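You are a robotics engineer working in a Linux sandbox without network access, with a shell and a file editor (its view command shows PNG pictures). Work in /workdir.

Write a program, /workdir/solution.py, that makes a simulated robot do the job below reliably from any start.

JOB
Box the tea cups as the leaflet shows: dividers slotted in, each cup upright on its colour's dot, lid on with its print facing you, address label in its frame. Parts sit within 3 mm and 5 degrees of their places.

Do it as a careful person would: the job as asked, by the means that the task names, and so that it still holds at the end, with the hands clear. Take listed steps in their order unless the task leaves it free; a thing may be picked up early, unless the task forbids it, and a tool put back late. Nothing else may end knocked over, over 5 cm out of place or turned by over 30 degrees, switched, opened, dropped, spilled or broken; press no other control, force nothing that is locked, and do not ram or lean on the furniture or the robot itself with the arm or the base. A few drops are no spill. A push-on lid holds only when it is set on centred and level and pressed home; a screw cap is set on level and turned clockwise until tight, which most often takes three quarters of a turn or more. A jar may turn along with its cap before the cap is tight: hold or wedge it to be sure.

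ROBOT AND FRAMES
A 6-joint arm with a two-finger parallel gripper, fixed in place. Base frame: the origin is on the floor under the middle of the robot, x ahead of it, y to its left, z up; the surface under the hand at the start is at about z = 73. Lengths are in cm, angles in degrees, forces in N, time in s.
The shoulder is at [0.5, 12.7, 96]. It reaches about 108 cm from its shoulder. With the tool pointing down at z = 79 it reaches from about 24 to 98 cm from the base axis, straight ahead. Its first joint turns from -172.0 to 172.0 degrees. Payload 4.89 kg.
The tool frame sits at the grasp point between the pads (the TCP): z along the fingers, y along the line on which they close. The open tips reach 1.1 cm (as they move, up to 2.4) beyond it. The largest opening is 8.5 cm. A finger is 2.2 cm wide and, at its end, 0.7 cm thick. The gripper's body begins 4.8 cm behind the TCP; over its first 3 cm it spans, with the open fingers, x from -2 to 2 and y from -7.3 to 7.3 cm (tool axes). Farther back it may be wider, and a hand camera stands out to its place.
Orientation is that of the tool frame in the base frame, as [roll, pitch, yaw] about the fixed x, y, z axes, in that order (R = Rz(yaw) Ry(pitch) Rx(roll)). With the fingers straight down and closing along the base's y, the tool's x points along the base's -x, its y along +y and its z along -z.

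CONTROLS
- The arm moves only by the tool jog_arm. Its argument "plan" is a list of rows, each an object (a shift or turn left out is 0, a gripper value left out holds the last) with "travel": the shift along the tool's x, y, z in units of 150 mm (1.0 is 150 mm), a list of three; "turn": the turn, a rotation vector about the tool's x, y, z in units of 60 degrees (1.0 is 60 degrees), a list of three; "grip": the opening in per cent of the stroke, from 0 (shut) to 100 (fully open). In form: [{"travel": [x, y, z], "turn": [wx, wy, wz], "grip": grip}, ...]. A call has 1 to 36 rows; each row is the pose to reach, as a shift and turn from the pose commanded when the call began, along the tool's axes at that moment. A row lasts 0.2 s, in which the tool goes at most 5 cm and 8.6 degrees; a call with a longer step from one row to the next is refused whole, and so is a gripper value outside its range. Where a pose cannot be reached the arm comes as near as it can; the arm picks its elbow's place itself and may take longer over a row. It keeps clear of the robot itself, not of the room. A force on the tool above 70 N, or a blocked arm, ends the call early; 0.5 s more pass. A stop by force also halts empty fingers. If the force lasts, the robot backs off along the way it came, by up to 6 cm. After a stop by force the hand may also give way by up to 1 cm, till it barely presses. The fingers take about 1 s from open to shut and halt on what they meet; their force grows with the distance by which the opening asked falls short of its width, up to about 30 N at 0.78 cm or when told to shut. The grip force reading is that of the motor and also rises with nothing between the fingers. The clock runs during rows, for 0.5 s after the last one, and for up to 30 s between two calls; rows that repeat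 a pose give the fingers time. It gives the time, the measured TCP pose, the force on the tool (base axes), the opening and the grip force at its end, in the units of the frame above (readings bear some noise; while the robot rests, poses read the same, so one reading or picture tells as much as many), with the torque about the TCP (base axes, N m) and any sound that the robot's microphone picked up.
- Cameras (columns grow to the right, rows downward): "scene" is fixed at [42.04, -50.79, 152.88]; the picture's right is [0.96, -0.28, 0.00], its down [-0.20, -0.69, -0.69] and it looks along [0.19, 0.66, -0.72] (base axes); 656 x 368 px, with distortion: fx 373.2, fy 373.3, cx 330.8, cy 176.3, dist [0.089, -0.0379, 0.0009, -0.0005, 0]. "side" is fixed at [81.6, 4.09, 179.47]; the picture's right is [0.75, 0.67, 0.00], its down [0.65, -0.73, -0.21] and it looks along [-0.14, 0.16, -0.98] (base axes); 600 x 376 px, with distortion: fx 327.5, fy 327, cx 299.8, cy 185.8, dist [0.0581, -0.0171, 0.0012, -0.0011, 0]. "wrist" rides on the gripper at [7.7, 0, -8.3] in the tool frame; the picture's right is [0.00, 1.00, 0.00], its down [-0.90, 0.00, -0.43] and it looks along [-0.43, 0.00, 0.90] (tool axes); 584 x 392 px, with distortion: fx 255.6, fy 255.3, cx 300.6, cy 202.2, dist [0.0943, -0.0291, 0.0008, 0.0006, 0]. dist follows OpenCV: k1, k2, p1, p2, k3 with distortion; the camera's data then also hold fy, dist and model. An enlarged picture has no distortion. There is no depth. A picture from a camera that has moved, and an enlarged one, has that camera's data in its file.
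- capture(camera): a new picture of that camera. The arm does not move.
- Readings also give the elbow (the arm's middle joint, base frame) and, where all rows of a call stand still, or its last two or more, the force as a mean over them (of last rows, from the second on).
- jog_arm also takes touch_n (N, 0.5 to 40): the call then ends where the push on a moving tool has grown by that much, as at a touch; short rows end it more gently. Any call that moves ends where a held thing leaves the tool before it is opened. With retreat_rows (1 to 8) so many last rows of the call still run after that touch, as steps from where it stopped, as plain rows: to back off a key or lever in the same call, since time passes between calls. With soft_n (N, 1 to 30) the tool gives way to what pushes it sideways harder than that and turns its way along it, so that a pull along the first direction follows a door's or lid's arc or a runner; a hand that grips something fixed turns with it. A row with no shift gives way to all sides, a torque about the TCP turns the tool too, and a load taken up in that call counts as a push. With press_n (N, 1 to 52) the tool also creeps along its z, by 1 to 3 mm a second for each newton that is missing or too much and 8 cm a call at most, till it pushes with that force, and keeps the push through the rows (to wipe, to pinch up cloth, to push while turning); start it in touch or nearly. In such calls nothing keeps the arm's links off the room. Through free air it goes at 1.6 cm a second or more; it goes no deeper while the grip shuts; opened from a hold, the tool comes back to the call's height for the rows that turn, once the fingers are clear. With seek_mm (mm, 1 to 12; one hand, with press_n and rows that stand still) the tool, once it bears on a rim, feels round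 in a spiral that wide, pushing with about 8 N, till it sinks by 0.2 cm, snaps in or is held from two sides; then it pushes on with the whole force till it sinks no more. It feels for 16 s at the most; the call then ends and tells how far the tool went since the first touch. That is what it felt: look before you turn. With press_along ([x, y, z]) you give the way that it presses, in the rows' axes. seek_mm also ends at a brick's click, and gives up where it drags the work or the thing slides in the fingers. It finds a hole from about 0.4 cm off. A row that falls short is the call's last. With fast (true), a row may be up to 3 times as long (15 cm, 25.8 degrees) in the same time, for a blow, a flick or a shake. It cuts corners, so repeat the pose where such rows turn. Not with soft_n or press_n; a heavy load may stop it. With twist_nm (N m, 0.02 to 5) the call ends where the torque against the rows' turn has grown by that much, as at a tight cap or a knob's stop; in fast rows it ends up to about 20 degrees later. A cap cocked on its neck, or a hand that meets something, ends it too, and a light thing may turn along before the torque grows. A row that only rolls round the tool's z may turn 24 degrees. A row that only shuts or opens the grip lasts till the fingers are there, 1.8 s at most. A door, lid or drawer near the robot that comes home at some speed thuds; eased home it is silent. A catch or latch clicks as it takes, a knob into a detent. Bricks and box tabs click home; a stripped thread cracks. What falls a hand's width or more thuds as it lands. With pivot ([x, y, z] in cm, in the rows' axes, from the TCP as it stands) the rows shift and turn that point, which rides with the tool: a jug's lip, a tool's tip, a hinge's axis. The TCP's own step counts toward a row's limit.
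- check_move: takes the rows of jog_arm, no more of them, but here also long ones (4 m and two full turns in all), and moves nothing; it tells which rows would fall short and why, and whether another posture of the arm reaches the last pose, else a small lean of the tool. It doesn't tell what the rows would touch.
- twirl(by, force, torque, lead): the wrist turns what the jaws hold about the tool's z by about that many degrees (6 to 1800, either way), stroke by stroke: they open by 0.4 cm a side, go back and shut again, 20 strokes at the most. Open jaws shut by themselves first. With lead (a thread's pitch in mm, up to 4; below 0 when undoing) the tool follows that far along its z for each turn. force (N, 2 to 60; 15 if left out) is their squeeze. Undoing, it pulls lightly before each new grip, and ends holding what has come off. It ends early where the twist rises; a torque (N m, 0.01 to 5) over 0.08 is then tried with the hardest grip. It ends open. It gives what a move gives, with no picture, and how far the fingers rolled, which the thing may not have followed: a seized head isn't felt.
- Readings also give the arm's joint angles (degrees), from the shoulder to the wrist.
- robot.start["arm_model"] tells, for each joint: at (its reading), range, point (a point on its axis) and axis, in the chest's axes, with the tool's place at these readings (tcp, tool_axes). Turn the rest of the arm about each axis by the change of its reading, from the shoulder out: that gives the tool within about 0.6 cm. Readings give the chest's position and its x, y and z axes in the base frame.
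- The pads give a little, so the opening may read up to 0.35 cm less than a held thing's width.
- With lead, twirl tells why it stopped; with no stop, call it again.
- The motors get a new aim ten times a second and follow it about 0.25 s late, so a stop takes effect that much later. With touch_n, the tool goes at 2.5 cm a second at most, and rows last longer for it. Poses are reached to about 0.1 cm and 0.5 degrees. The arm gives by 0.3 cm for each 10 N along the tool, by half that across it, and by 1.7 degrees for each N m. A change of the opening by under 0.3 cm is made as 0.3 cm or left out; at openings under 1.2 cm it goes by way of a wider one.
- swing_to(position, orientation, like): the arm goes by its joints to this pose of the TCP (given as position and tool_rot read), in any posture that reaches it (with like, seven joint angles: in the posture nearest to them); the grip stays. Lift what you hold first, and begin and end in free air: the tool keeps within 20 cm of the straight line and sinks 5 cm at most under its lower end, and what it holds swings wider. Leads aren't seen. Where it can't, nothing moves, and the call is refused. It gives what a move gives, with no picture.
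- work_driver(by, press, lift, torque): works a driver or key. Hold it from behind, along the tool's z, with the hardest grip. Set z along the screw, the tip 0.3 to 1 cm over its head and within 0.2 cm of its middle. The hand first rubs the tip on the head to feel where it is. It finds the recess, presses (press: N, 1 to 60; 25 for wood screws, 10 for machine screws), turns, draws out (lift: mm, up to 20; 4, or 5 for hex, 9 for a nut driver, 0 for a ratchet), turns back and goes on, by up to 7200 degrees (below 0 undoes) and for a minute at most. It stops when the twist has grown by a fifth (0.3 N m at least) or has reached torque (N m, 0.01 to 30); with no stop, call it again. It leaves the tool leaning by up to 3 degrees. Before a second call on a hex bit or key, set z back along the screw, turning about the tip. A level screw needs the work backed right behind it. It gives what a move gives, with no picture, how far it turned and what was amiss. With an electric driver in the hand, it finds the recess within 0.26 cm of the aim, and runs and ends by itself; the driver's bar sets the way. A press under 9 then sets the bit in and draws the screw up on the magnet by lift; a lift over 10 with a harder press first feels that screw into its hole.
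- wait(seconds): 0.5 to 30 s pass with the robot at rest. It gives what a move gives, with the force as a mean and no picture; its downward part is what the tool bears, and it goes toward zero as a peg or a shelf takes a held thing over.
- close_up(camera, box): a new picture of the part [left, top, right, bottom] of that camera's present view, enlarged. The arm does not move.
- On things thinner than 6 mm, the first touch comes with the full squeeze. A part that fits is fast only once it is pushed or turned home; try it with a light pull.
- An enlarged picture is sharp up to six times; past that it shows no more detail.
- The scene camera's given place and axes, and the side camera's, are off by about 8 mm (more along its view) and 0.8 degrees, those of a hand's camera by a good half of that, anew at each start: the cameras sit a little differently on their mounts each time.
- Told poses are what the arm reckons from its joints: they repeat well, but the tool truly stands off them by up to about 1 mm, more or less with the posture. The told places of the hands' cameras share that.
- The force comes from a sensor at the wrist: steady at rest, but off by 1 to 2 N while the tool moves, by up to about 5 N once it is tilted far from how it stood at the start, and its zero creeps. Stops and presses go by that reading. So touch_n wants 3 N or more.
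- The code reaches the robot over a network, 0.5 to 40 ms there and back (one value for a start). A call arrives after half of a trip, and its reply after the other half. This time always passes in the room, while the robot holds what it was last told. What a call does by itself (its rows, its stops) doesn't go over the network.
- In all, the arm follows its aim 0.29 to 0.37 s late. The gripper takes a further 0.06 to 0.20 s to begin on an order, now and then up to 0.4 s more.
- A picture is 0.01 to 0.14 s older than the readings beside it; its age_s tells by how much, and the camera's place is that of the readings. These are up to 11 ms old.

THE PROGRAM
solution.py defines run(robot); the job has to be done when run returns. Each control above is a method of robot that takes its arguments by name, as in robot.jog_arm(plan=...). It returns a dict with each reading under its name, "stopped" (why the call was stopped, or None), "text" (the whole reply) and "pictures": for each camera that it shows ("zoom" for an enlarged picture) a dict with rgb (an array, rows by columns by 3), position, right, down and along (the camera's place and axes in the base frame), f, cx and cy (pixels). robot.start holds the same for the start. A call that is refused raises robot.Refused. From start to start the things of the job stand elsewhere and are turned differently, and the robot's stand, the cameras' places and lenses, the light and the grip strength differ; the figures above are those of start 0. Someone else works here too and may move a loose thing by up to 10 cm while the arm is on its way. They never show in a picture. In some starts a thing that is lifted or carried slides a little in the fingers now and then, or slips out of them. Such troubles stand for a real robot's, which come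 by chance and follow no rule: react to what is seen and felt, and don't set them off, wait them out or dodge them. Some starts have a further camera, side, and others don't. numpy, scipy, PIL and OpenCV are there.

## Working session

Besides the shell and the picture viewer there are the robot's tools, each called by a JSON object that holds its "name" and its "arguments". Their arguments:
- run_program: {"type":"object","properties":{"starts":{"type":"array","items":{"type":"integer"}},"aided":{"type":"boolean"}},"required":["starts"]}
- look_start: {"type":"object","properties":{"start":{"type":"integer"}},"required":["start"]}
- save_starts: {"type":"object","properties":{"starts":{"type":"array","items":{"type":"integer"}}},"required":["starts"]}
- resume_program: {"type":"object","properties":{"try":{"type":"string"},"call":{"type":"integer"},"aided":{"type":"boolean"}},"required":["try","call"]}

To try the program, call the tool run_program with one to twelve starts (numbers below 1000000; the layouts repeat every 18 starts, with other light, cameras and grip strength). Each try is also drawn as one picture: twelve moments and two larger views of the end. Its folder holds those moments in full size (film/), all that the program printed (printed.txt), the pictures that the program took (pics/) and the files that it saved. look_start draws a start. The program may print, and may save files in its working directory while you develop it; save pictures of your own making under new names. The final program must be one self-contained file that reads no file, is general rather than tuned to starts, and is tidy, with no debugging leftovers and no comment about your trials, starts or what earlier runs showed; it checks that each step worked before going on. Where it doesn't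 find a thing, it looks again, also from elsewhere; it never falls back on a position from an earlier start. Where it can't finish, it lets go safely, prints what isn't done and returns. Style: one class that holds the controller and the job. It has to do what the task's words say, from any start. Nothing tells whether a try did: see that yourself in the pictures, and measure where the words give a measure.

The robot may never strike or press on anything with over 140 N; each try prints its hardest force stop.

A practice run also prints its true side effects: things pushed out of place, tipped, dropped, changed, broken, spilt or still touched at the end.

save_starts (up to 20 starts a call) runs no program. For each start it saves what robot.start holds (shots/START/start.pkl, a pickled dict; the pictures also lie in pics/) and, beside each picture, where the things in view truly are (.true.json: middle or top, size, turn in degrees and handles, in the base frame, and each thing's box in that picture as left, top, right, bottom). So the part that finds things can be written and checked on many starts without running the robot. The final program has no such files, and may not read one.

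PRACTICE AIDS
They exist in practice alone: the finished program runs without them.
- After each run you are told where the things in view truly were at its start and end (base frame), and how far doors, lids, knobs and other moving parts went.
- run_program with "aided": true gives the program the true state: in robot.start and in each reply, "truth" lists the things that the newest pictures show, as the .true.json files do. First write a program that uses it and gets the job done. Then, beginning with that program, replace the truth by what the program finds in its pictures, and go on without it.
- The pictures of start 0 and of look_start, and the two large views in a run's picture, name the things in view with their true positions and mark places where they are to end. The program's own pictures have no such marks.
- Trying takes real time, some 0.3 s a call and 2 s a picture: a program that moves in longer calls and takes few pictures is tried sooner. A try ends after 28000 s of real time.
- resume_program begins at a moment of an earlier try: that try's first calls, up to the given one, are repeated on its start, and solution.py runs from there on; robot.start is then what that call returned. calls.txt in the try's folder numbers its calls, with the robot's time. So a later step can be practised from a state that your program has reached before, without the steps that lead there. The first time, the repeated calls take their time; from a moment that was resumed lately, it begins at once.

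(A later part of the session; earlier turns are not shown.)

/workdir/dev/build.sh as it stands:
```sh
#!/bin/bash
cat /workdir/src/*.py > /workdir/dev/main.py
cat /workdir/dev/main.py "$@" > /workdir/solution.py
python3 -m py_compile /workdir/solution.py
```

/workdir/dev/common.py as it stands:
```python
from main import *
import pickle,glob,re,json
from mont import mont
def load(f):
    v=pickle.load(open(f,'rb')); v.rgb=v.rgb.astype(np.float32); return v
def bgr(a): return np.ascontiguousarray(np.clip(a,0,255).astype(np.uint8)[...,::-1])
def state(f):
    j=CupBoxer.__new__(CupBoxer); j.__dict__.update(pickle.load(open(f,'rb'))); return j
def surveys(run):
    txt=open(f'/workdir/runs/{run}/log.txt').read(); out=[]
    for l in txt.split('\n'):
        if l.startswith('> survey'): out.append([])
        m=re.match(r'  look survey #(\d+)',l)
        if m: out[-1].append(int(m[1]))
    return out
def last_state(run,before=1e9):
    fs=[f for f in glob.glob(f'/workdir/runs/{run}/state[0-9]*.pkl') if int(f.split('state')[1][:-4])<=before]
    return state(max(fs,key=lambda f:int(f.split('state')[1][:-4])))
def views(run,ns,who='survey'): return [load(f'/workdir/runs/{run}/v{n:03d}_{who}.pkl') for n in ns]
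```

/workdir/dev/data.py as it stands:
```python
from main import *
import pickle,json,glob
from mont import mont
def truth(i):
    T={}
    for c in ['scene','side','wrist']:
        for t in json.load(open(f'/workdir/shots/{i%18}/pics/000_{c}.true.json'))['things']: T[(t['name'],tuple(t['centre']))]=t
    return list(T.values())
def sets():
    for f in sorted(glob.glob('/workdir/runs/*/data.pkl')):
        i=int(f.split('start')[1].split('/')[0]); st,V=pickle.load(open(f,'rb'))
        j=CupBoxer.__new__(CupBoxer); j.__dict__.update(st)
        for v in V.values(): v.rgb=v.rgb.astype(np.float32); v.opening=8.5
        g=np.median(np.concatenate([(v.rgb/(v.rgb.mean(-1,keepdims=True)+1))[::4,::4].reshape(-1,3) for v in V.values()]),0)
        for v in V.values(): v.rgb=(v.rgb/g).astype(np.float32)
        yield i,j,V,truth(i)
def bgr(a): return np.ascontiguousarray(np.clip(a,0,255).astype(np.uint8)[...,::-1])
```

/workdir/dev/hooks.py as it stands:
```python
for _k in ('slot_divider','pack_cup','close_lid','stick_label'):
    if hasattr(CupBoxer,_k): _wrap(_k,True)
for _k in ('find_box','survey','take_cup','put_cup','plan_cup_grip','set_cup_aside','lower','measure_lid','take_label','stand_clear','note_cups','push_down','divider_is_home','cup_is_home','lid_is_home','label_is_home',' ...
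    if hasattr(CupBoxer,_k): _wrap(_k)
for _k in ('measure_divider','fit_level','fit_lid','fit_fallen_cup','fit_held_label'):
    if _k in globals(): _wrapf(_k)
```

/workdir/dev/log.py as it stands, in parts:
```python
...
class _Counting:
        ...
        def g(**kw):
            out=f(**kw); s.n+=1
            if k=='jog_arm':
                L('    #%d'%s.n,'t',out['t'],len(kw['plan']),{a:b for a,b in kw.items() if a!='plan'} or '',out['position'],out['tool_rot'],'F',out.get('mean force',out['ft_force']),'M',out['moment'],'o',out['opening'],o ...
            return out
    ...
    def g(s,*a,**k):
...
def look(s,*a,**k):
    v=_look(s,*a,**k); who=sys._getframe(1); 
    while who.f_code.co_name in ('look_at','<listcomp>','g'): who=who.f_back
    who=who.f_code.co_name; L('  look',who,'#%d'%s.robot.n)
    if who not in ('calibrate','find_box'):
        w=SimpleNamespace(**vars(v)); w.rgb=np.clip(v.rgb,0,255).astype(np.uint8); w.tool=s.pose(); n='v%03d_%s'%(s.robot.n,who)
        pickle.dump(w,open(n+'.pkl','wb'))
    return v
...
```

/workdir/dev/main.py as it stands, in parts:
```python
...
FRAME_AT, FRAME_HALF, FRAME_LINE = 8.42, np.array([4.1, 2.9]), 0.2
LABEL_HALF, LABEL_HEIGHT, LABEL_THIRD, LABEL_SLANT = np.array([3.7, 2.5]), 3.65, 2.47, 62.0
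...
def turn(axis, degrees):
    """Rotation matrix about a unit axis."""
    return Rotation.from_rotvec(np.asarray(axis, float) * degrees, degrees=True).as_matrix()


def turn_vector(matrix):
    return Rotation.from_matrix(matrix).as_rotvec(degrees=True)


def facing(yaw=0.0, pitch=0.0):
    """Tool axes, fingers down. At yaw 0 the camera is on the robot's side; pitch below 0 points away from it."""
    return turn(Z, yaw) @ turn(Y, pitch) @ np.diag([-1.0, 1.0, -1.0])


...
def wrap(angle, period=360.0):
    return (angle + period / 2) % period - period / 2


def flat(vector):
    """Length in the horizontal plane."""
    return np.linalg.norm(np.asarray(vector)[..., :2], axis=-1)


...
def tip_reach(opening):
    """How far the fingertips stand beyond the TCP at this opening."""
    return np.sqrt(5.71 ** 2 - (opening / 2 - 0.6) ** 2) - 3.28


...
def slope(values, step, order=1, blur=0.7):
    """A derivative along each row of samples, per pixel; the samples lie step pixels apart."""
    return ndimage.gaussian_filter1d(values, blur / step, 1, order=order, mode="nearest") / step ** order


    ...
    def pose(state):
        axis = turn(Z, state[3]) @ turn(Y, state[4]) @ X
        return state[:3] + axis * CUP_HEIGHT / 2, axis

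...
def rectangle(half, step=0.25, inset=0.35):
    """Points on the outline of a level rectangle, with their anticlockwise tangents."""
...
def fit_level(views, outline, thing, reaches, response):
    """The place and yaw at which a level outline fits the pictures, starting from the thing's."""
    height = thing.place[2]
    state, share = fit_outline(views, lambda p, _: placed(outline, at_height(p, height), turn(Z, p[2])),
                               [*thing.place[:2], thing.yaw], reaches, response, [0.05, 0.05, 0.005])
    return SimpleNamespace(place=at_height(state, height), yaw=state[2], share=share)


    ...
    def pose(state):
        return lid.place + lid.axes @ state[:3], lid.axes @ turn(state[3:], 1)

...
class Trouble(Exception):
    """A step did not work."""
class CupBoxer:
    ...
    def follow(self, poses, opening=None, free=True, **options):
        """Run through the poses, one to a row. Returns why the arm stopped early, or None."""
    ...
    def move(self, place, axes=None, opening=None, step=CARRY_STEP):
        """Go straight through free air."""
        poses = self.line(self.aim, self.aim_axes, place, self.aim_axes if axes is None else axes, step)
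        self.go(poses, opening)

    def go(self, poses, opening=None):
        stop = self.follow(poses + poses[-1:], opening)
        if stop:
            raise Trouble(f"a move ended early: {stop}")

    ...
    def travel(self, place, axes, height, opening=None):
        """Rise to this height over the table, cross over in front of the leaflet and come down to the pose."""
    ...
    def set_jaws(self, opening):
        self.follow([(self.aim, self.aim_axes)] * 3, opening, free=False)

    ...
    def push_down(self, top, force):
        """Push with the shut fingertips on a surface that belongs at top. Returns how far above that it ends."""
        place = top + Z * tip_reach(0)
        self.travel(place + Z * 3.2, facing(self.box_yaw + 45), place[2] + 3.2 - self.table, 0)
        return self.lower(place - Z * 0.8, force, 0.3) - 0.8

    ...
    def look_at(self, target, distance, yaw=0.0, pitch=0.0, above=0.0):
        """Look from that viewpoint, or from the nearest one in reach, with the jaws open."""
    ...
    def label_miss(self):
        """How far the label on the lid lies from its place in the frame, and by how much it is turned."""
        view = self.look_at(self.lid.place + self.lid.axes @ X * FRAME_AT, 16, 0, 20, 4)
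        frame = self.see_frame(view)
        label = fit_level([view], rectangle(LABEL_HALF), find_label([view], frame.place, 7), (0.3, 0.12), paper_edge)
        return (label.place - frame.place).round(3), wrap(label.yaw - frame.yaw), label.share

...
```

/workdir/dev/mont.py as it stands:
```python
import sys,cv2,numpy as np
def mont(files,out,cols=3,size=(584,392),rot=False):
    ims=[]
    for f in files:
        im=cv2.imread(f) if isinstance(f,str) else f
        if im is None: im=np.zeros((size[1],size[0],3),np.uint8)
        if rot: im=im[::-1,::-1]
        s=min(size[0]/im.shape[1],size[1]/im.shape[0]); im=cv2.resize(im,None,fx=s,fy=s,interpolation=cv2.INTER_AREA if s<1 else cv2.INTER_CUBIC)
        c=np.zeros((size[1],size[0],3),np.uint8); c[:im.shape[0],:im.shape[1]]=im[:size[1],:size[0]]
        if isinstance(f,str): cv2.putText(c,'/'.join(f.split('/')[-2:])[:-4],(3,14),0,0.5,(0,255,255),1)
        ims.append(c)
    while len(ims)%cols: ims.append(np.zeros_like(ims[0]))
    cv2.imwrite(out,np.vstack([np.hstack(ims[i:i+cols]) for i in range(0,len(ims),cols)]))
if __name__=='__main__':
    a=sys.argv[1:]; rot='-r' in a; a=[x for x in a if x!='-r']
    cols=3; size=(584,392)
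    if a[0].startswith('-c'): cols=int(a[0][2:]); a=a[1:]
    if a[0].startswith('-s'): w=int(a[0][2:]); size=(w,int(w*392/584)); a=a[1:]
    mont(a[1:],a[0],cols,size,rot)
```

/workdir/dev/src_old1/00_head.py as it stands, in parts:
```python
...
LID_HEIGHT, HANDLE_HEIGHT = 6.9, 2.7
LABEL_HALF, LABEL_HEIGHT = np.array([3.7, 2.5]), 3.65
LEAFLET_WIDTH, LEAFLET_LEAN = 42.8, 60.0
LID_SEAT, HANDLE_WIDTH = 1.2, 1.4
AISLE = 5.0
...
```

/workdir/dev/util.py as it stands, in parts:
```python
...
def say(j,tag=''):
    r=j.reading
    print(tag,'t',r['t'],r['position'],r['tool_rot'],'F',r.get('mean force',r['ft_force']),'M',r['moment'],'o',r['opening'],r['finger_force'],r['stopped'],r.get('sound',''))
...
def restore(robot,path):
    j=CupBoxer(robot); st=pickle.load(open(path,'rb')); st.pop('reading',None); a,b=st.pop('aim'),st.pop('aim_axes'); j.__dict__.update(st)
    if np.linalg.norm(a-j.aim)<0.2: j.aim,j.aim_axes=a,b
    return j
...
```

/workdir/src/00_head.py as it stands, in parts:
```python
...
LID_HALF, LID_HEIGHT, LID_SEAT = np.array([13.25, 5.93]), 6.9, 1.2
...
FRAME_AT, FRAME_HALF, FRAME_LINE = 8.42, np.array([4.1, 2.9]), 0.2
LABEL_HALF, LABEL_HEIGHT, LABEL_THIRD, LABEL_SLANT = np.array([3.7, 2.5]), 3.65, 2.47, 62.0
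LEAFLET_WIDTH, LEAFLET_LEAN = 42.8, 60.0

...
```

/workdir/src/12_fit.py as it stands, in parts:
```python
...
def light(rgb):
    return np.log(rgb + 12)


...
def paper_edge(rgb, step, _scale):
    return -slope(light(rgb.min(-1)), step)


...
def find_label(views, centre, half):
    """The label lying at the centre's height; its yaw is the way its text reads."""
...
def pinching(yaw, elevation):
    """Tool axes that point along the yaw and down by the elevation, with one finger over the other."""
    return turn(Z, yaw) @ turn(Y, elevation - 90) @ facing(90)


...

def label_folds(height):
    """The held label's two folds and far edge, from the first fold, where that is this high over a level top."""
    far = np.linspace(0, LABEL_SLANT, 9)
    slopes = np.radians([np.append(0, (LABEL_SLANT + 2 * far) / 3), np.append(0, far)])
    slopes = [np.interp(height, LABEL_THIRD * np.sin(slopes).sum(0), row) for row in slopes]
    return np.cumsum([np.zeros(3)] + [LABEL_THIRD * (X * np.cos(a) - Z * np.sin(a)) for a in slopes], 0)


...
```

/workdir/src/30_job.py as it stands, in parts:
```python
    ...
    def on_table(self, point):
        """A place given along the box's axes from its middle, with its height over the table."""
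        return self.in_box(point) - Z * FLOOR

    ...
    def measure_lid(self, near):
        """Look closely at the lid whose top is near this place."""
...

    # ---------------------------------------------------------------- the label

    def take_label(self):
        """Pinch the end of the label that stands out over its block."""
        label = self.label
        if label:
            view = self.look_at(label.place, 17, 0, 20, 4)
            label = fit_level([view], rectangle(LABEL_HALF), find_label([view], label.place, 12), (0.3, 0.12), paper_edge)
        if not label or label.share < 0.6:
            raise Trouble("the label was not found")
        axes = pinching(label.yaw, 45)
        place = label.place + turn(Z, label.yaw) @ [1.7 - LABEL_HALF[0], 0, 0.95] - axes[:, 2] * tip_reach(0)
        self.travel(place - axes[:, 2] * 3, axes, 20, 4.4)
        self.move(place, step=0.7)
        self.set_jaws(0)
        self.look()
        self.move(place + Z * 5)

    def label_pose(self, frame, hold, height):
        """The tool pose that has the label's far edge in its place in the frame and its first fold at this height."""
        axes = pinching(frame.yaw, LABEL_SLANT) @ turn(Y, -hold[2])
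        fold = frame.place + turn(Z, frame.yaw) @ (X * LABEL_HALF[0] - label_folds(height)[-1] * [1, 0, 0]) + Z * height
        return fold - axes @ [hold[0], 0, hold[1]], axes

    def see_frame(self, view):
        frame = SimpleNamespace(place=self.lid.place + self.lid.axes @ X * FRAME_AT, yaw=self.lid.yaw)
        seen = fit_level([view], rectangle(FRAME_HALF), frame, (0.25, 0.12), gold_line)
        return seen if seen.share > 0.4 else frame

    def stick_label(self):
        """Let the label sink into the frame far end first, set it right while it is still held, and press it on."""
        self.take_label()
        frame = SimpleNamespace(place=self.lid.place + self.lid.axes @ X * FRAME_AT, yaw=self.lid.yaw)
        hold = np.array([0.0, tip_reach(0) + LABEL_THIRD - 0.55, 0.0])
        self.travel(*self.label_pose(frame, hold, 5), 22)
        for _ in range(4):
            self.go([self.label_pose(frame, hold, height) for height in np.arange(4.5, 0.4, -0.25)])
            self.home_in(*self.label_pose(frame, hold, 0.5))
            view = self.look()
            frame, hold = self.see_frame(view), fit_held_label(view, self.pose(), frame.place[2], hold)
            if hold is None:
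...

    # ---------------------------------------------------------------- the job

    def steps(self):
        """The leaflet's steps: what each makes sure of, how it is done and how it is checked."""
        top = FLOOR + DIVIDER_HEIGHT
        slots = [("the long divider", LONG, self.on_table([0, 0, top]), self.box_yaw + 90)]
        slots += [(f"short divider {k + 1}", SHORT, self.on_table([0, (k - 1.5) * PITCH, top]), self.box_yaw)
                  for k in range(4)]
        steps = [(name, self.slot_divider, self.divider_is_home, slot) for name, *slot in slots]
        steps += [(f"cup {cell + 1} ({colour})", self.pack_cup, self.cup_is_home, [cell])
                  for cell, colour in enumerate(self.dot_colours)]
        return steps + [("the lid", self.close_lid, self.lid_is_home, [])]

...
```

View /workdir/v/m.png

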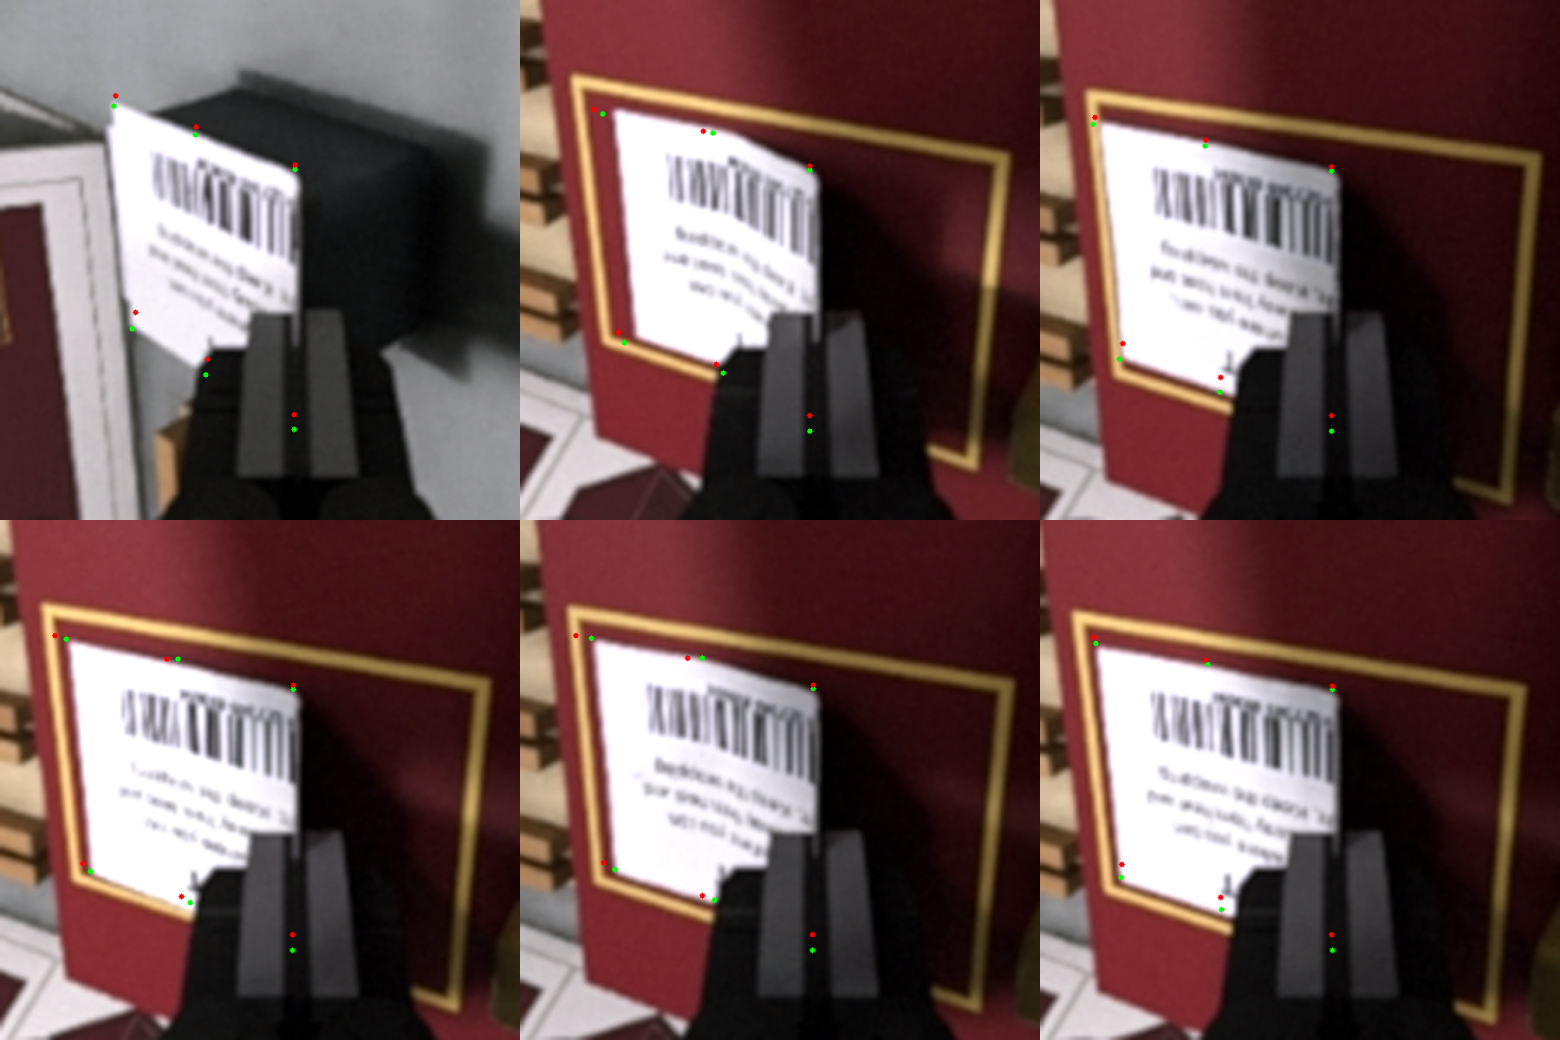

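```bash
cd /workdir/dev && cat > t9.py <<'E'
from common import *
run='019_start10'
for n in (382,388,394,400,404,406):
    v=load(glob.glob(f'../runs/{run}/v{n}*.pkl')[0]); tool=v.tool
    fr=SimpleNamespace(place=np.array([82.66,8.65,81.19]),yaw=-90)
    s=fit_level([v],rectangle(FRAME_HALF),fr,(0.25,0.12),gold_line)
    print(n,s.place.round(2),round(s.yaw,2),s.share,'cam in tool',((v.told_place-tool[0])@tool[1]).round(2),turn_vector(tool[1].T@v.told_axes).round(2))
import json
for f in sorted(glob.glob(f'../runs/{run}/pics/*.json'))[4:11]:
    d=json.load(open(f)); print(f[-20:],d.get('age_s'),d['position'],d['along'])
E
python3 t9.py; sed -n 1,12p ../runs/019_start10/log.txt | cut -c1-200
```

```text
382 [82.6   8.66 81.19] -90.09 1.0 cam in tool [ 7.69  0.01 -8.34] [-20.01 -19.97  88.44]
388 [82.63  8.68 81.19] -90.06 1.0 cam in tool [ 7.73 -0.02 -8.33] [-20.08 -20.03  88.41]
394 [82.62  8.53 81.19] -90.11 0.9807692307692307 cam in tool [ 7.69 -0.05 -8.32] [-20.1  -19.98  88.42]
400 [82.61  8.51 81.19] -90.08 1.0 cam in tool [ 7.68 -0.03 -8.33] [-20.01 -20.01  88.47]
404 [82.54  8.67 81.19] -90.15 1.0 cam in tool [ 7.69 -0.02 -8.34] [-19.98 -19.97  88.43]
406 [82.51  8.68 81.19] -90.21 0.9833333333333333 cam in tool [ 7.71  0.   -8.33] [-20.06 -20.04  88.39]
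/pics/427_wrist.json 0.048 [76.32, -25.84, 85.29] [0.6416, 0.4266, -0.6375]
/pics/432_wrist.json 0.034 [75.0, 15.76, 92.85] [0.431, -0.4244, -0.7964]
/pics/439_wrist.json 0.05 [76.17, 15.7, 92.63] [0.3555, -0.4425, -0.8232]
/pics/445_wrist.json 0.051 [75.46, 15.61, 92.58] [0.4021, -0.4318, -0.8074]
/pics/451_wrist.json 0.022 [75.56, 15.49, 92.88] [0.3881, -0.4254, -0.8176]
/pics/455_wrist.json 0.024 [75.48, 15.74, 92.42] [0.3908, -0.4314, -0.8131]
/pics/457_wrist.json 0.046 [75.47, 15.09, 92.79] [0.3903, -0.4317, -0.8133]
> measure_lid [82.6, 16.98, 81.12] #365
    #366 t 742.4 8  [85.92, 17.01, 97.27] [-179.7, -12.0, 179.7] F [0.3, -0.1, 0.4] M [0.01, 0.05, 0.0] o 8.48 0.1 
  look measure_lid #367
    #368 t 745.1 7  [86.44, 2.24, 88.66] [-179.8, -17.9, 179.7] F [0.8, 0.3, 0.7] M [-0.01, 0.11, 0.05] o 8.48 0.0 
  look measure_lid #369
    #370 t 747.2 7  [86.22, 14.24, 88.59] [-179.8, -17.8, 179.7] F [0.6, 0.0, 0.7] M [0.03, 0.08, 0.02] o 8.48 0.2 
  look measure_lid #371
  = fit_lid {place=[82.68, 17.06, 81.1] axes=R[1.0, -1.0, -90.0] yaw=-90.10 share=0.99}
< measure_lid {place=[82.68, 17.06, 81.1] axes=R[1.0, -1.0, -90.0] yaw=-90.10 share=0.99}
> stick_label #371
> take_label #371
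    #372 t 750.9 15  [88.01, -17.93, 83.56] [-180.0, -14.9, 179.8] F [0.3, 0.7, 0.0] M [-0.07, 0.06, 0.05] o 8.48 0.1 
```

```bash
cd /workdir/dev && cat > t9.py <<'E'
from common import *
run='019_start10'
def lin(rgb,step,_): 
    v=rgb.min(-1); return -slope(v,step)/ (v.max(1,keepdims=True)+12)*2
pts,t=rectangle(LABEL_HALF,0.15,0.25); k=pts[:,0]>LABEL_HALF[0]-LABEL_THIRD; o=(pts[k],t[k])
for n in (382,388,394,400,404,406):
    v=load(glob.glob(f'../runs/{run}/v{n}*.pkl')[0]); tool=v.tool
    fr=SimpleNamespace(place=np.array([82.66,8.65,81.1]),yaw=-90)
    s=fit_level([v],rectangle(FRAME_HALF),fr,(0.25,0.12),gold_line)
    for off in ((0,0,0),(0.5,0.5,0),(-0.5,-0.5,0),(0.7,-0.7,0)):
        l=fit_level([v],o,SimpleNamespace(place=s.place+off,yaw=s.yaw),(1.2,0.6,0.3,0.12),lin)
        print(n,(l.place-s.place).round(2),round(l.yaw-s.yaw,2),round(l.share,2),end=' | ')
    print(tool[0])
for run,f in (('014_start0','gw'),('014_start0','fw'),('014_start0','ew'),('014_start0','hw'),('014_start0','lw')):
    v=pickle.load(open(f'../runs/{run}/{f}.pkl','rb')); v.opening=0
    fr=SimpleNamespace(place=np.array([72.5,3.7,81.1]),yaw=-90)
    s=fit_level([v],rectangle(FRAME_HALF),fr,(0.6,0.25,0.12),gold_line)
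    l=fit_level([v],o,s,(1.2,0.6,0.3,0.12),lin); print(f,s.share,(l.place-s.place).round(2),round(l.yaw-s.yaw,2),round(l.share,2))
E
python3 t9.py
```

```text
382 [0.04 0.42 0.  ] -0.33 1.0 | 382 [0.04 0.42 0.  ] -0.33 1.0 | 382 [0.04 0.42 0.  ] -0.32 1.0 | 382 [0.04 0.42 0.  ] -0.33 1.0 | [82.7  11.82 85.51]
388 [ 0.09 -0.17  0.  ] 0.33 1.0 | 388 [ 0.09 -0.18  0.  ] 0.31 1.0 | 388 [ 0.09 -0.18  0.  ] 0.32 1.0 | 388 [ 0.09 -0.18  0.  ] 0.3 1.0 | [83.18 11.47 84.75]
394 [0.2  0.04 0.  ] -0.62 1.0 | 394 [0.2  0.04 0.  ] -0.63 1.0 | 394 [0.2  0.04 0.  ] -0.62 1.0 | 394 [0.2  0.04 0.  ] -0.63 1.0 | [82.88 11.6  85.01]
400 [0.05 0.06 0.  ] 0.65 1.0 | 400 [0.05 0.06 0.  ] 0.64 1.0 | 400 [0.05 0.06 0.  ] 0.65 1.0 | 400 [0.05 0.06 0.  ] 0.64 1.0 | [82.84 11.54 85.15]
404 [ 0.1  -0.03  0.  ] -0.08 1.0 | 404 [ 0.1  -0.03  0.  ] -0.08 1.0 | 404 [ 0.1  -0.03  0.  ] -0.08 1.0 | 404 [ 0.1  -0.03  0.  ] -0.09 1.0 | [82.8  11.69 84.76]
406 [ 0.1  -0.05  0.  ] -0.17 1.0 | 406 [ 0.1  -0.05  0.  ] -0.17 1.0 | 406 [ 0.1  -0.05  0.  ] -0.17 1.0 | 406 [ 0.1  -0.05  0.  ] -0.18 1.0 | [82.79 11.01 85.14]
gw 1.0 [-0.29  0.36  0.  ] -1.71 1.0
fw 1.0 [-0.3   0.34  0.  ] -1.87 1.0
ew 1.0 [-0.3   0.35  0.  ] -1.91 1.0
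hw 1.0 [-0.29  0.34  0.  ] -1.77 1.0
lw 1.0 [-0.26  0.33  0.  ] -1.72 1.0
```

```bash
cd /workdir && cat > dev/l2.py <<'E'
def run(robot):
    j=restore(_Counting(robot,410),'/workdir/runs/019_start10/laid.pkl')
    C=j.lid.place+j.lid.axes@X*FRAME_AT; C[2]=81.12
    def drag(p,force,d):
        top=p+Z*tip_reach(0); R=facing(45)
        j.travel(top+Z*1.0,R,11,0); j.move(top+Z*0.25)
        j.follow([(j.aim,R)]*4+[(j.aim+d*t,R) for t in np.linspace(0,1,8)],press_n=force,free=False); say(j,'drag %s'%force)
        j.aim=j.pose()[0]; j.move(j.aim+Z*2); print(j.label_miss())
    drag(C,1,X*0.5); drag(C,2,-X*0.5); drag(C,4,X*0.5)
    for t in (1,0,-1): j.push_down(C+j.lid.axes@X*t*LABEL_THIRD,10)
    print(j.label_miss())
    drag(C,2,-X*0.5); drag(C,8,-X*0.5)
E
dev/build.sh dev/log.py dev/util.py dev/l2.py
```

```text
(no output)
```

{"name": "resume_program", "arguments": {"try": "019_start10", "call": 410}}

```text
start 10: the program ran to its end; ended at 889 s after 38 calls; force stops 0; side effects: none; picture: runs/020_start10/film.png
truly, at the start (base frame, cm): long divider middle [65.0, 23.0, 75.5], turned -90.0 degrees; short divider middle [77.5, -7.0, 75.5], turned -90.0 degrees; short divider middle [82.0, -7.0, 75.5], turned -90.0 degrees; short divider middle [86.5, -7.0, 75.5], turned -90.0 degrees; short divider middle [91.0, -7.0, 75.5], turned -90.0 degrees; blue tea cup middle [75.0, 36.6, 76.1], turned 3.0 degrees; green tea cup middle [78.9, 51.7, 76.1], turned -76.0 degrees; yellow tea cup middle [89.8, 54.7, 76.1], turned -44.0 degrees; red tea cup middle [71.8, 43.2, 76.1], turned 30.0 degrees; white tea cup middle [93.4, 35.5, 76.1], turned -35.0 degrees; yellow tea cup middle [94.9, 28.7, 76.1], turned -84.0 degrees; red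 tea cup middle [70.1, 22.6, 76.1], turned 65.0 degrees; white tea cup middle [68.6, 52.4, 76.1], turned 38.0 degrees; blue tea cup middle [98.5, 48.9, 76.1], turned 117.0 degrees; green tea cup middle [59.4, 32.4, 76.1], turned 119.0 degrees; gift box lid middle [65.2, -8.3, 77.8], turned -93.0 degrees
truly, at the end (base frame, cm): gift box lid middle [82.5, 17.1, 79.0], turned -90.0 degrees; white address label middle [82.6, 8.6, 81.0], turned -90.0 degrees; gift box middle [82.6, 17.0, 75.6], turned -90.0 degrees; cup set leaflet middle [104.6, 3.3, 86.3], turned -90.0 degrees; grooved post middle [63.5, -29.0, 79.5], turned -90.0 degrees
drag 1 t 822.0 [83.18, 8.64, 83.53] [180.0, 0.0, -135.1] F [-0.2, 1.1, 1.8] M [-0.09, -0.06, -0.01] o 0.0 16.8 None 
(array([ 0.067, -0.007,  0.   ]), np.float64(0.25247279785230603), np.float64(0.5))
drag 2 t 833.0 [82.23, 8.61, 83.53] [-179.8, 0.0, -135.0] F [1.4, -0.2, 2.3] M [-0.05, -0.03, -0.01] o 0.0 17.1 None 
(array([ 0.062, -0.071,  0.   ]), np.float64(0.09064968948041496), np.float64(0.5))
drag 4 t 843.9 [83.12, 8.69, 83.5] [179.8, 0.0, -134.9] F [-3.1, 0.9, 5.2] M [-0.04, -0.03, 0.01] o 0.0 17.0 None 
(array([ 0.076, -0.003,  0.   ]), np.float64(0.15570172619504774), np.float64(0.5))
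(array([ 0.061, -0.075,  0.   ]), np.float64(0.004719462094499249), np.float64(0.5))
drag 2 t 873.4 [82.14, 8.62, 83.52] [179.9, 0.0, -134.8] F [1.3, 0.3, 2.2] M [0.02, -0.03, -0.01] o 0.0 17.0 None 
(array([0.071, 0.004, 0.   ]), np.float64(0.011146558864311373), np.float64(0.5))
drag 8 t 884.3 [82.4, 8.62, 83.52] [-179.7, 0.5, -135.0] F [3.7, -0.7, 7.6] M [-0.12, -0.04, 0.01] o 0.0 17.2 None 
(array([ 0.062, -0.069,  0.   ]), np.float64(0.041156284748012695), np.float64(0.5))
```

```bash
cd /workdir && python3 - <<'E'
p='src/00_head.py'; s=open(p).read()
s=s.replace("LABEL_HALF, LABEL_HEIGHT, LABEL_THIRD, LABEL_SLANT = np.array([3.7, 2.5]), 3.65, 2.47, 62.0\n","LABEL_HALF, LABEL_HEIGHT = np.array([3.7, 2.5]), 3.65\nLABEL_THIRD, LABEL_PINCH, LABEL_SLANT = 2.47, 0.75, 62.0\n")
open(p,'w').write(s)
p='src/12_fit.py'; s=open(p).read()
s=s[:s.index('def label_folds')]+'''def label_path(middle, yaw):
    """Tool poses that bend the pinched label down to this place while its far edge rests where it is to end."""
    along, axes = turn(Z, yaw) @ X, pinching(yaw, LABEL_SLANT)
    far = np.linspace(LABEL_SLANT, 0, 12)
    slopes = np.radians([np.append(far, [0, 0]), np.append((LABEL_SLANT + 2 * far) / 3, [15, 10])])
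    folds = middle + along * LABEL_HALF[0] + LABEL_THIRD * (
        np.outer(np.sin(slopes).sum(0), Z) - np.outer(np.cos(slopes).sum(0), along))
    return [(fold - axes[:, 2] * (tip_reach(0) + LABEL_THIRD - LABEL_PINCH), axes) for fold in folds]


def fit_label(view, near, reaches, start=-np.inf):
    """The level label near a place and yaw, fitted by its outline from start on; None where it is not seen."""
    points, tangents = rectangle(LABEL_HALF, 0.15, 0.25)
    part = points[:, 0] > start
    label = fit_level([view], (points[part], tangents[part]), near, reaches, paper_edge)
    return label if label.share > 0.7 else None

'''
s=s.replace('''    return -slope(light(rgb.min(-1)), step)
''','''    white = rgb.min(-1)
    return -2 * slope(white, step) / (white.max(1, keepdims=True) + 12)
''')
open(p,'w').write(s)
p='src/30_job.py'; s=open(p).read()
a=s.index('    # ---------------------------------------------------------------- the label'); b=s.index('    # ---------------------------------------------------------------- the job')
s=s[:a]+'''    # ---------------------------------------------------------------- the label

    def take_label(self):
        """Pinch the end of the label that stands out over its block."""
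        label = self.label
        if label:
            view = self.look_at(label.place, 17, 0, 20, 4)
            label = fit_label(view, find_label([view], label.place, 12), (0.3, 0.12))
        if not label:
            raise Trouble("the label was not found")
        axes = pinching(label.yaw, 45)
        place = label.place + turn(Z, label.yaw) @ [2.1 - LABEL_HALF[0], 0, 1.2] - axes[:, 2] * tip_reach(0)
        self.travel(place - axes[:, 2] * 3, axes, 20, 5.3)
        self.move(place, step=0.7)
        self.set_jaws(0)
        self.move(place + Z * 5)

    def frame(self):
        """The label's place on the closed box."""
        middle = self.on_table([0, -FRAME_AT, LID_SEAT + LID_HEIGHT])
        return SimpleNamespace(place=middle, yaw=self.box_yaw - 90)

    def label_miss(self, view, guess, reaches, start=-np.inf):
        """How far the label lies off the middle of the frame in a picture, and its turn; None if either is not seen."""
        frame = fit_level([view], rectangle(FRAME_HALF), self.frame(), (0.5, 0.25, 0.12), gold_line)
        label = fit_label(view, guess, reaches, start)
        return (label.place - frame.place, wrap(label.yaw - frame.yaw)) if label and frame.share > 0.4 else None

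    def stick_label(self):
        """Let the label down into the frame, far end first, and set it right before letting it go."""
        self.take_label()
        goal = self.frame()
        path = label_path(goal.place, goal.yaw)
        self.travel(path[0][0] + Z * 0.6, path[0][1], 22)
        for _ in range(6):
            self.go(path)
            miss = self.label_miss(self.look(), self.frame(), (1.2, 0.6, 0.3, 0.12), LABEL_HALF[0] - LABEL_THIRD)
            if miss and flat(miss[0]) < 0.12 and abs(miss[1]) < 1.5:
                break
            self.go(path[::-1])
            if not miss:
                raise Trouble("the label is not in the fingers")
            goal = SimpleNamespace(place=goal.place - 0.9 * miss[0], yaw=goal.yaw - miss[1])
            path = label_path(goal.place, goal.yaw)
        place, axes = path[-1]
        self.follow([(place - axes[:, 1] * shift, axes) for shift in (0, 0.2, 0.45, 0.7, 0.7, 0.7)], 1.4)
        self.move(self.aim - axes[:, 2] * 1.6, step=0.15)
        self.move(self.aim + Z * 3)

    def label_lies_right(self):
        middle = self.frame().place
        view = self.look_at(middle, 16, 0, 20, 4)
        miss = self.label_miss(view, find_label([view], middle, 7), (0.3, 0.12))
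        return bool(miss) and flat(miss[0]) < 0.3 and abs(miss[1]) < 5

    def label_is_home(self):
        """Look whether the label lies in its frame, press it on all over and look again."""
        if not self.label_lies_right():
            return False
        for third in (-1, 0, 1):
            for side in (-1, 1):
                self.push_down(self.frame().place + self.box_axes @ [1.2 * side, third * LABEL_THIRD, 0], 10)
        return self.label_lies_right()

'''+s[b:]
s=s.replace('''        return steps + [("the lid", self.close_lid, self.lid_is_home, [])]''','''        return steps + [("the lid", self.close_lid, self.lid_is_home, []),
                        ("the label", self.stick_label, self.label_is_home, [])]''')
open(p,'w').write(s)
E
sed -i "s/'fit_held_label'/'fit_label'/" dev/hooks.py
cat > dev/l1.py <<'E'
def run(robot):
    j=restore(_Counting(robot,365),'/workdir/runs/018_start10/state330.pkl')
    j.measure_lid(j.on_table([0,0,LID_SEAT+LID_HEIGHT]))
    j.stick_label(); print(j.label_is_home())
E
dev/build.sh dev/log.py dev/util.py dev/l1.py; cd dev; python3 - <<'E'
from data import *
for i in range(18):
    T=truth(i); g=lambda n:[t for t in T if n in t['name']]
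    lf=g('leaflet'); lg=g('long'); B=np.array(lg[0]['centre'][:2])+[17.5,-6] if lg else None
    cups=np.array([t['centre'][:2] for t in g('tea cup')])
    print(i,B,[(np.round(np.array(t['centre'][:2])-B,1).tolist(),t['yaw'],t['size']) for t in lf], len(cups),(cups-B).min(0).round(),(cups-B).max(0).round(), [(np.round(np.array(t['centre'][:2])-B,1).tolist(),t['yaw']) for t in g('label')])
E
```

```text
0 [72.5 12. ] [] 10 [-24.  -3.] [16. 38.] []
1 [82.5 27. ] [] 10 [-23.  -1.] [ 5. 34.] []
2 [ 72.5 -28. ] [] 10 [-22.  -3.] [18. 35.] []
3 [77.5 12. ] [] 10 [-22.   6.] [16. 36.] []
4 [82.5 17. ] [] 10 [-26.   3.] [14. 36.] []
5 [67.5 27. ] [] 10 [-26.  -3.] [23. 37.] []
6 [67.5 12. ] [] 10 [-14.  -1.] [21. 36.] []
7 [72.5 22. ] [] 10 [-18.   3.] [10. 36.] []
8 [87.5  7. ] [] 10 [-25.  -1.] [ 6. 36.] []
9 [72.5 17. ] [] 10 [-24.  12.] [22. 39.] []
10 [82.5 17. ] [] 10 [-23.   6.] [16. 38.] []
11 [77.5 17. ] [] 10 [-24.  -9.] [20. 30.] []
12 [87.5 22. ] [] 10 [-25.  -2.] [ 3. 38.] []
13 [77.5 27. ] [] 10 [-24.  -4.] [13. 38.] []
14 [82.5 22. ] [] 10 [-25.  11.] [10. 38.] []
15 [82.5 17. ] [] 10 [-25.  -2.] [19. 36.] []
16 [72.5 12. ] [] 10 [-23.  -7.] [14. 35.] []
17 [82.5 12. ] [] 10 [-23.  -3.] [ 9. 39.] []
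```

{"name": "resume_program", "arguments": {"try": "018_start10", "call": 365}}

```text
start 10: the program ran to its end; ended at 829 s after 40 calls; force stops 0; side effects: none; picture: runs/021_start10/film.png
truly, at the start (base frame, cm): long divider middle [65.0, 23.0, 75.5], turned -90.0 degrees; short divider middle [77.5, -7.0, 75.5], turned -90.0 degrees; short divider middle [82.0, -7.0, 75.5], turned -90.0 degrees; short divider middle [86.5, -7.0, 75.5], turned -90.0 degrees; short divider middle [91.0, -7.0, 75.5], turned -90.0 degrees; blue tea cup middle [75.0, 36.6, 76.1], turned 3.0 degrees; green tea cup middle [78.9, 51.7, 76.1], turned -76.0 degrees; yellow tea cup middle [89.8, 54.7, 76.1], turned -44.0 degrees; red tea cup middle [71.8, 43.2, 76.1], turned 30.0 degrees; white tea cup middle [93.4, 35.5, 76.1], turned -35.0 degrees; yellow tea cup middle [94.9, 28.7, 76.1], turned -84.0 degrees; red tea cup middle [70.1, 22.6, 76.1], turned 65.0 degrees; white tea cup middle [68.6, 52.4, 76.1], turned 38.0 degrees; blue tea cup middle [98.5, 48.9, 76.1], turned 117.0 degrees; green tea cup middle [59.4, 32.4, 76.1], turned 119.0 degrees; gift box lid middle [65.2, -8.3, 77.8], turned -93.0 degrees
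truly, at the end (base frame, cm): gift box lid middle [82.7, 17.0, 79.0], turned -90.0 degrees; white address label middle [82.6, 8.6, 81.0], turned -90.0 degrees; gift box middle [82.6, 17.0, 75.6], turned -90.0 degrees; cup set leaflet middle [104.6, 3.3, 86.3], turned -90.0 degrees; grooved post middle [63.5, -29.0, 79.5], turned -90.0 degrees
True
```

```bash
cd /workdir && grep -v "^    #.*touch_n\|lower" runs/021_start10/log.txt | cut -c1-170 | sed -n 10,60p; grep -h "leaflet\|score=" runs/018_start*/log.txt | head -0; for r in runs/018_start*; do echo $r; grep "^< \[" $r/log.txt | head -1 | cut -c1-40; awk '/^> survey/{n++} n==1 && /^   </{last=$0} END{print last}' $r/log.txt; done; cd dev; python3 - <<'E'
from common import *
ims=[]
for r in (0,5,10,12,15,4):
    run=f'018_start{r}'; V=views(run,surveys(run)[0]); ims+=[bgr(v.rgb) for v in V[4:]]
mont(ims,'../v/m.png',4,(390,262))
E
```

```text
> stick_label #371
> take_label #371
    #372 t 750.9 15  [87.95, -17.96, 83.57] [-179.7, -15.0, 179.7] F [0.2, 0.3, 0.5] M [-0.02, 0.04, 0.04] o 8.48 0.1 
  look take_label #373
  = fit_level {place=[86.38, -18.19, 76.67] yaw=0.01 share=0.77}
  = fit_label {place=[86.38, -18.19, 76.67] yaw=0.01 share=0.77}
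    #374 t 756.3 22  [80.91, -18.18, 81.76] [-134.9, -0.2, -90.1] F [-1.1, -0.7, -0.7] M [-0.01, -0.21, 0.02] o 5.28 0.0 
    #375 t 758.2 6  [83.06, -18.18, 79.58] [-135.0, -0.1, -90.1] F [-1.2, -0.6, -0.9] M [-0.03, -0.25, 0.01] o 5.28 0.1 
    #376 t 760.2 3  [83.08, -18.19, 79.65] [-134.9, -0.1, -90.0] F [-1.16, -0.65, -0.76] M [-0.01, -0.3, 0.02] o 0.04 19.9 
    #377 t 762.1 6  [83.06, -18.17, 84.58] [-135.0, -0.1, -90.1] F [-0.7, -0.8, -1.5] M [0.0, -0.27, 0.01] o 0.04 18.5 
    #378 t 766.5 19  [82.6, 9.14, 89.75] [-152.0, 0.0, 180.0] F [0.3, 0.5, -0.3] M [-0.07, 0.02, -0.01] o 0.04 19.7 
    #379 t 770.2 15  [82.65, 11.65, 85.25] [-152.0, -0.1, -179.9] F [-0.5, -0.1, -0.4] M [-0.09, -0.01, 0.02] o 0.04 19.4 
  look stick_label #380
> label_miss view {place=[82.59, 8.56, 81.12] yaw=-90.05} [1.20 0.60 0.30 0.12] 1.23 #380
  = fit_level {place=[82.66, 8.53, 81.12] yaw=-90.08 share=0.86}
  = fit_level {place=[82.67, 8.39, 81.12] yaw=-90.50 share=1.00}
  = fit_label {place=[82.67, 8.39, 81.12] yaw=-90.50 share=1.00}
< label_miss [[0.01, -0.14, 0.0] -0.42]
    #381 t 773.9 15  [82.58, 9.12, 89.13] [-152.0, 0.0, -179.9] F [0.2, 0.7, -0.1] M [-0.1, 0.0, -0.03] o 0.04 20.1 
    #382 t 777.5 15  [82.57, 11.8, 85.2] [-152.0, 0.0, -179.9] F [0.3, 0.9, -0.5] M [-0.11, 0.03, -0.02] o 0.04 19.6 
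  look stick_label #383
> label_miss view {place=[82.59, 8.56, 81.12] yaw=-90.05} [1.20 0.60 0.30 0.12] 1.23 #383
  = fit_level {place=[82.6, 8.64, 81.12] yaw=-90.22 share=0.88}
  = fit_level {place=[82.49, 8.53, 81.12] yaw=-90.03 share=1.00}
  = fit_label {place=[82.49, 8.53, 81.12] yaw=-90.03 share=1.00}
< label_miss [[-0.11, -0.11, 0.0] 0.19]
    #384 t 781.2 15  [82.63, 9.26, 89.14] [-152.0, 0.0, -179.9] F [0.4, 0.8, -0.5] M [-0.13, 0.03, -0.05] o 0.04 19.5 
    #385 t 784.9 15  [82.69, 11.93, 85.2] [-151.9, 0.0, -179.9] F [-0.5, 0.0, -0.7] M [-0.14, -0.02, -0.02] o 0.04 19.4 
  look stick_label #386
> label_miss view {place=[82.59, 8.56, 81.12] yaw=-90.05} [1.20 0.60 0.30 0.12] 1.23 #386
  = fit_level {place=[82.67, 8.63, 81.12] yaw=-90.09 share=0.86}
  = fit_level {place=[82.63, 8.55, 81.12] yaw=-90.04 share=1.00}
  = fit_label {place=[82.63, 8.55, 81.12] yaw=-90.04 share=1.00}
< label_miss [[-0.04, -0.08, 0.0] 0.05]
    #387 t 787.0 6  [82.68, 11.28, 85.49] [-151.9, 0.0, -179.9] F [0.07, 0.83, -0.28] M [-0.12, -0.01, 0.0] o 1.4 0.1 
    #388 t 790.0 12  [82.63, 12.08, 86.96] [-151.9, 0.0, -179.9] F [0.3, 0.2, -1.0] M [-0.09, 0.0, -0.05] o 1.4 0.0 
    #389 t 791.5 4  [82.68, 12.04, 89.96] [-152.0, 0.0, -179.9] F [0.4, 0.6, -0.4] M [-0.1, 0.02, -0.05] o 1.4 0.0 
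> label_is_home #389
    #390 t 793.9 9  [86.61, 8.52, 86.68] [179.8, -19.9, -179.9] F [0.5, 0.4, 0.8] M [-0.02, 0.07, 0.04] o 8.53 0.0 
  look label_lies_right #391
> label_miss view {place=[82.59, 8.56, 81.12] yaw=272.00 score=1.03} [0.30 0.12] #391
  = fit_level {place=[82.67, 8.66, 81.12] yaw=-90.01 share=1.00}
  = fit_level {place=[82.62, 8.59, 81.12] yaw=270.54 share=0.98}
  = fit_label {place=[82.62, 8.59, 81.12] yaw=270.54 share=0.98}
< label_miss [[-0.06, -0.06, 0.0] 0.55]
> push_down [81.39, 6.1, 81.12] 10 #391
    #392 t 797.8 9  [81.37, 6.09, 86.74] [-180.0, 0.2, -135.1] F [0.3, 0.7, -0.1] M [-0.09, 0.05, -0.01] o 0.0 22.4 
< push_down 0.00
> push_down [83.79, 6.09, 81.12] 10 #393
    #394 t 802.6 3  [83.78, 6.14, 86.65] [179.9, 0.1, -135.1] F [-0.4, 0.5, 0.0] M [-0.08, -0.05, -0.02] o 0.0 22.3 
< push_down 0.00
runs/018_start0
< [72.52, 12.13, 74.25] 0.01 [ 0.02  0.4
   < {place=[83.77, 4.13, 73.45] yaw=2.00 score=0.88}
runs/018_start10
< [82.6, 16.98, 74.32] -0.05 [-0.05 -0.0
   < {place=[95.1, 2.97, 73.52] yaw=0.00 score=0.92}
runs/018_start12
< [87.51, 22.03, 74.26] -0.01 [-0.17 -0.
   < {place=[98.76, 21.78, 73.46] yaw=0.00 score=0.83}
runs/018_start15
< [82.57, 17.05, 74.29] -0.02 [ 0.44  0.
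   < {place=[95.07, 16.04, 73.49] yaw=0.00 score=0.83}
runs/018_start4
< [82.57, 17.0, 74.31] -0.01 [-0.22  0.1
   < {place=[93.32, 11.5, 73.51] yaw=0.00 score=0.85}
runs/018_start5
< [67.46, 27.06, 74.18] 0.06 [-0.36  0.1
   < {place=[79.21, 14.83, 73.38] yaw=0.00 score=0.83}
```

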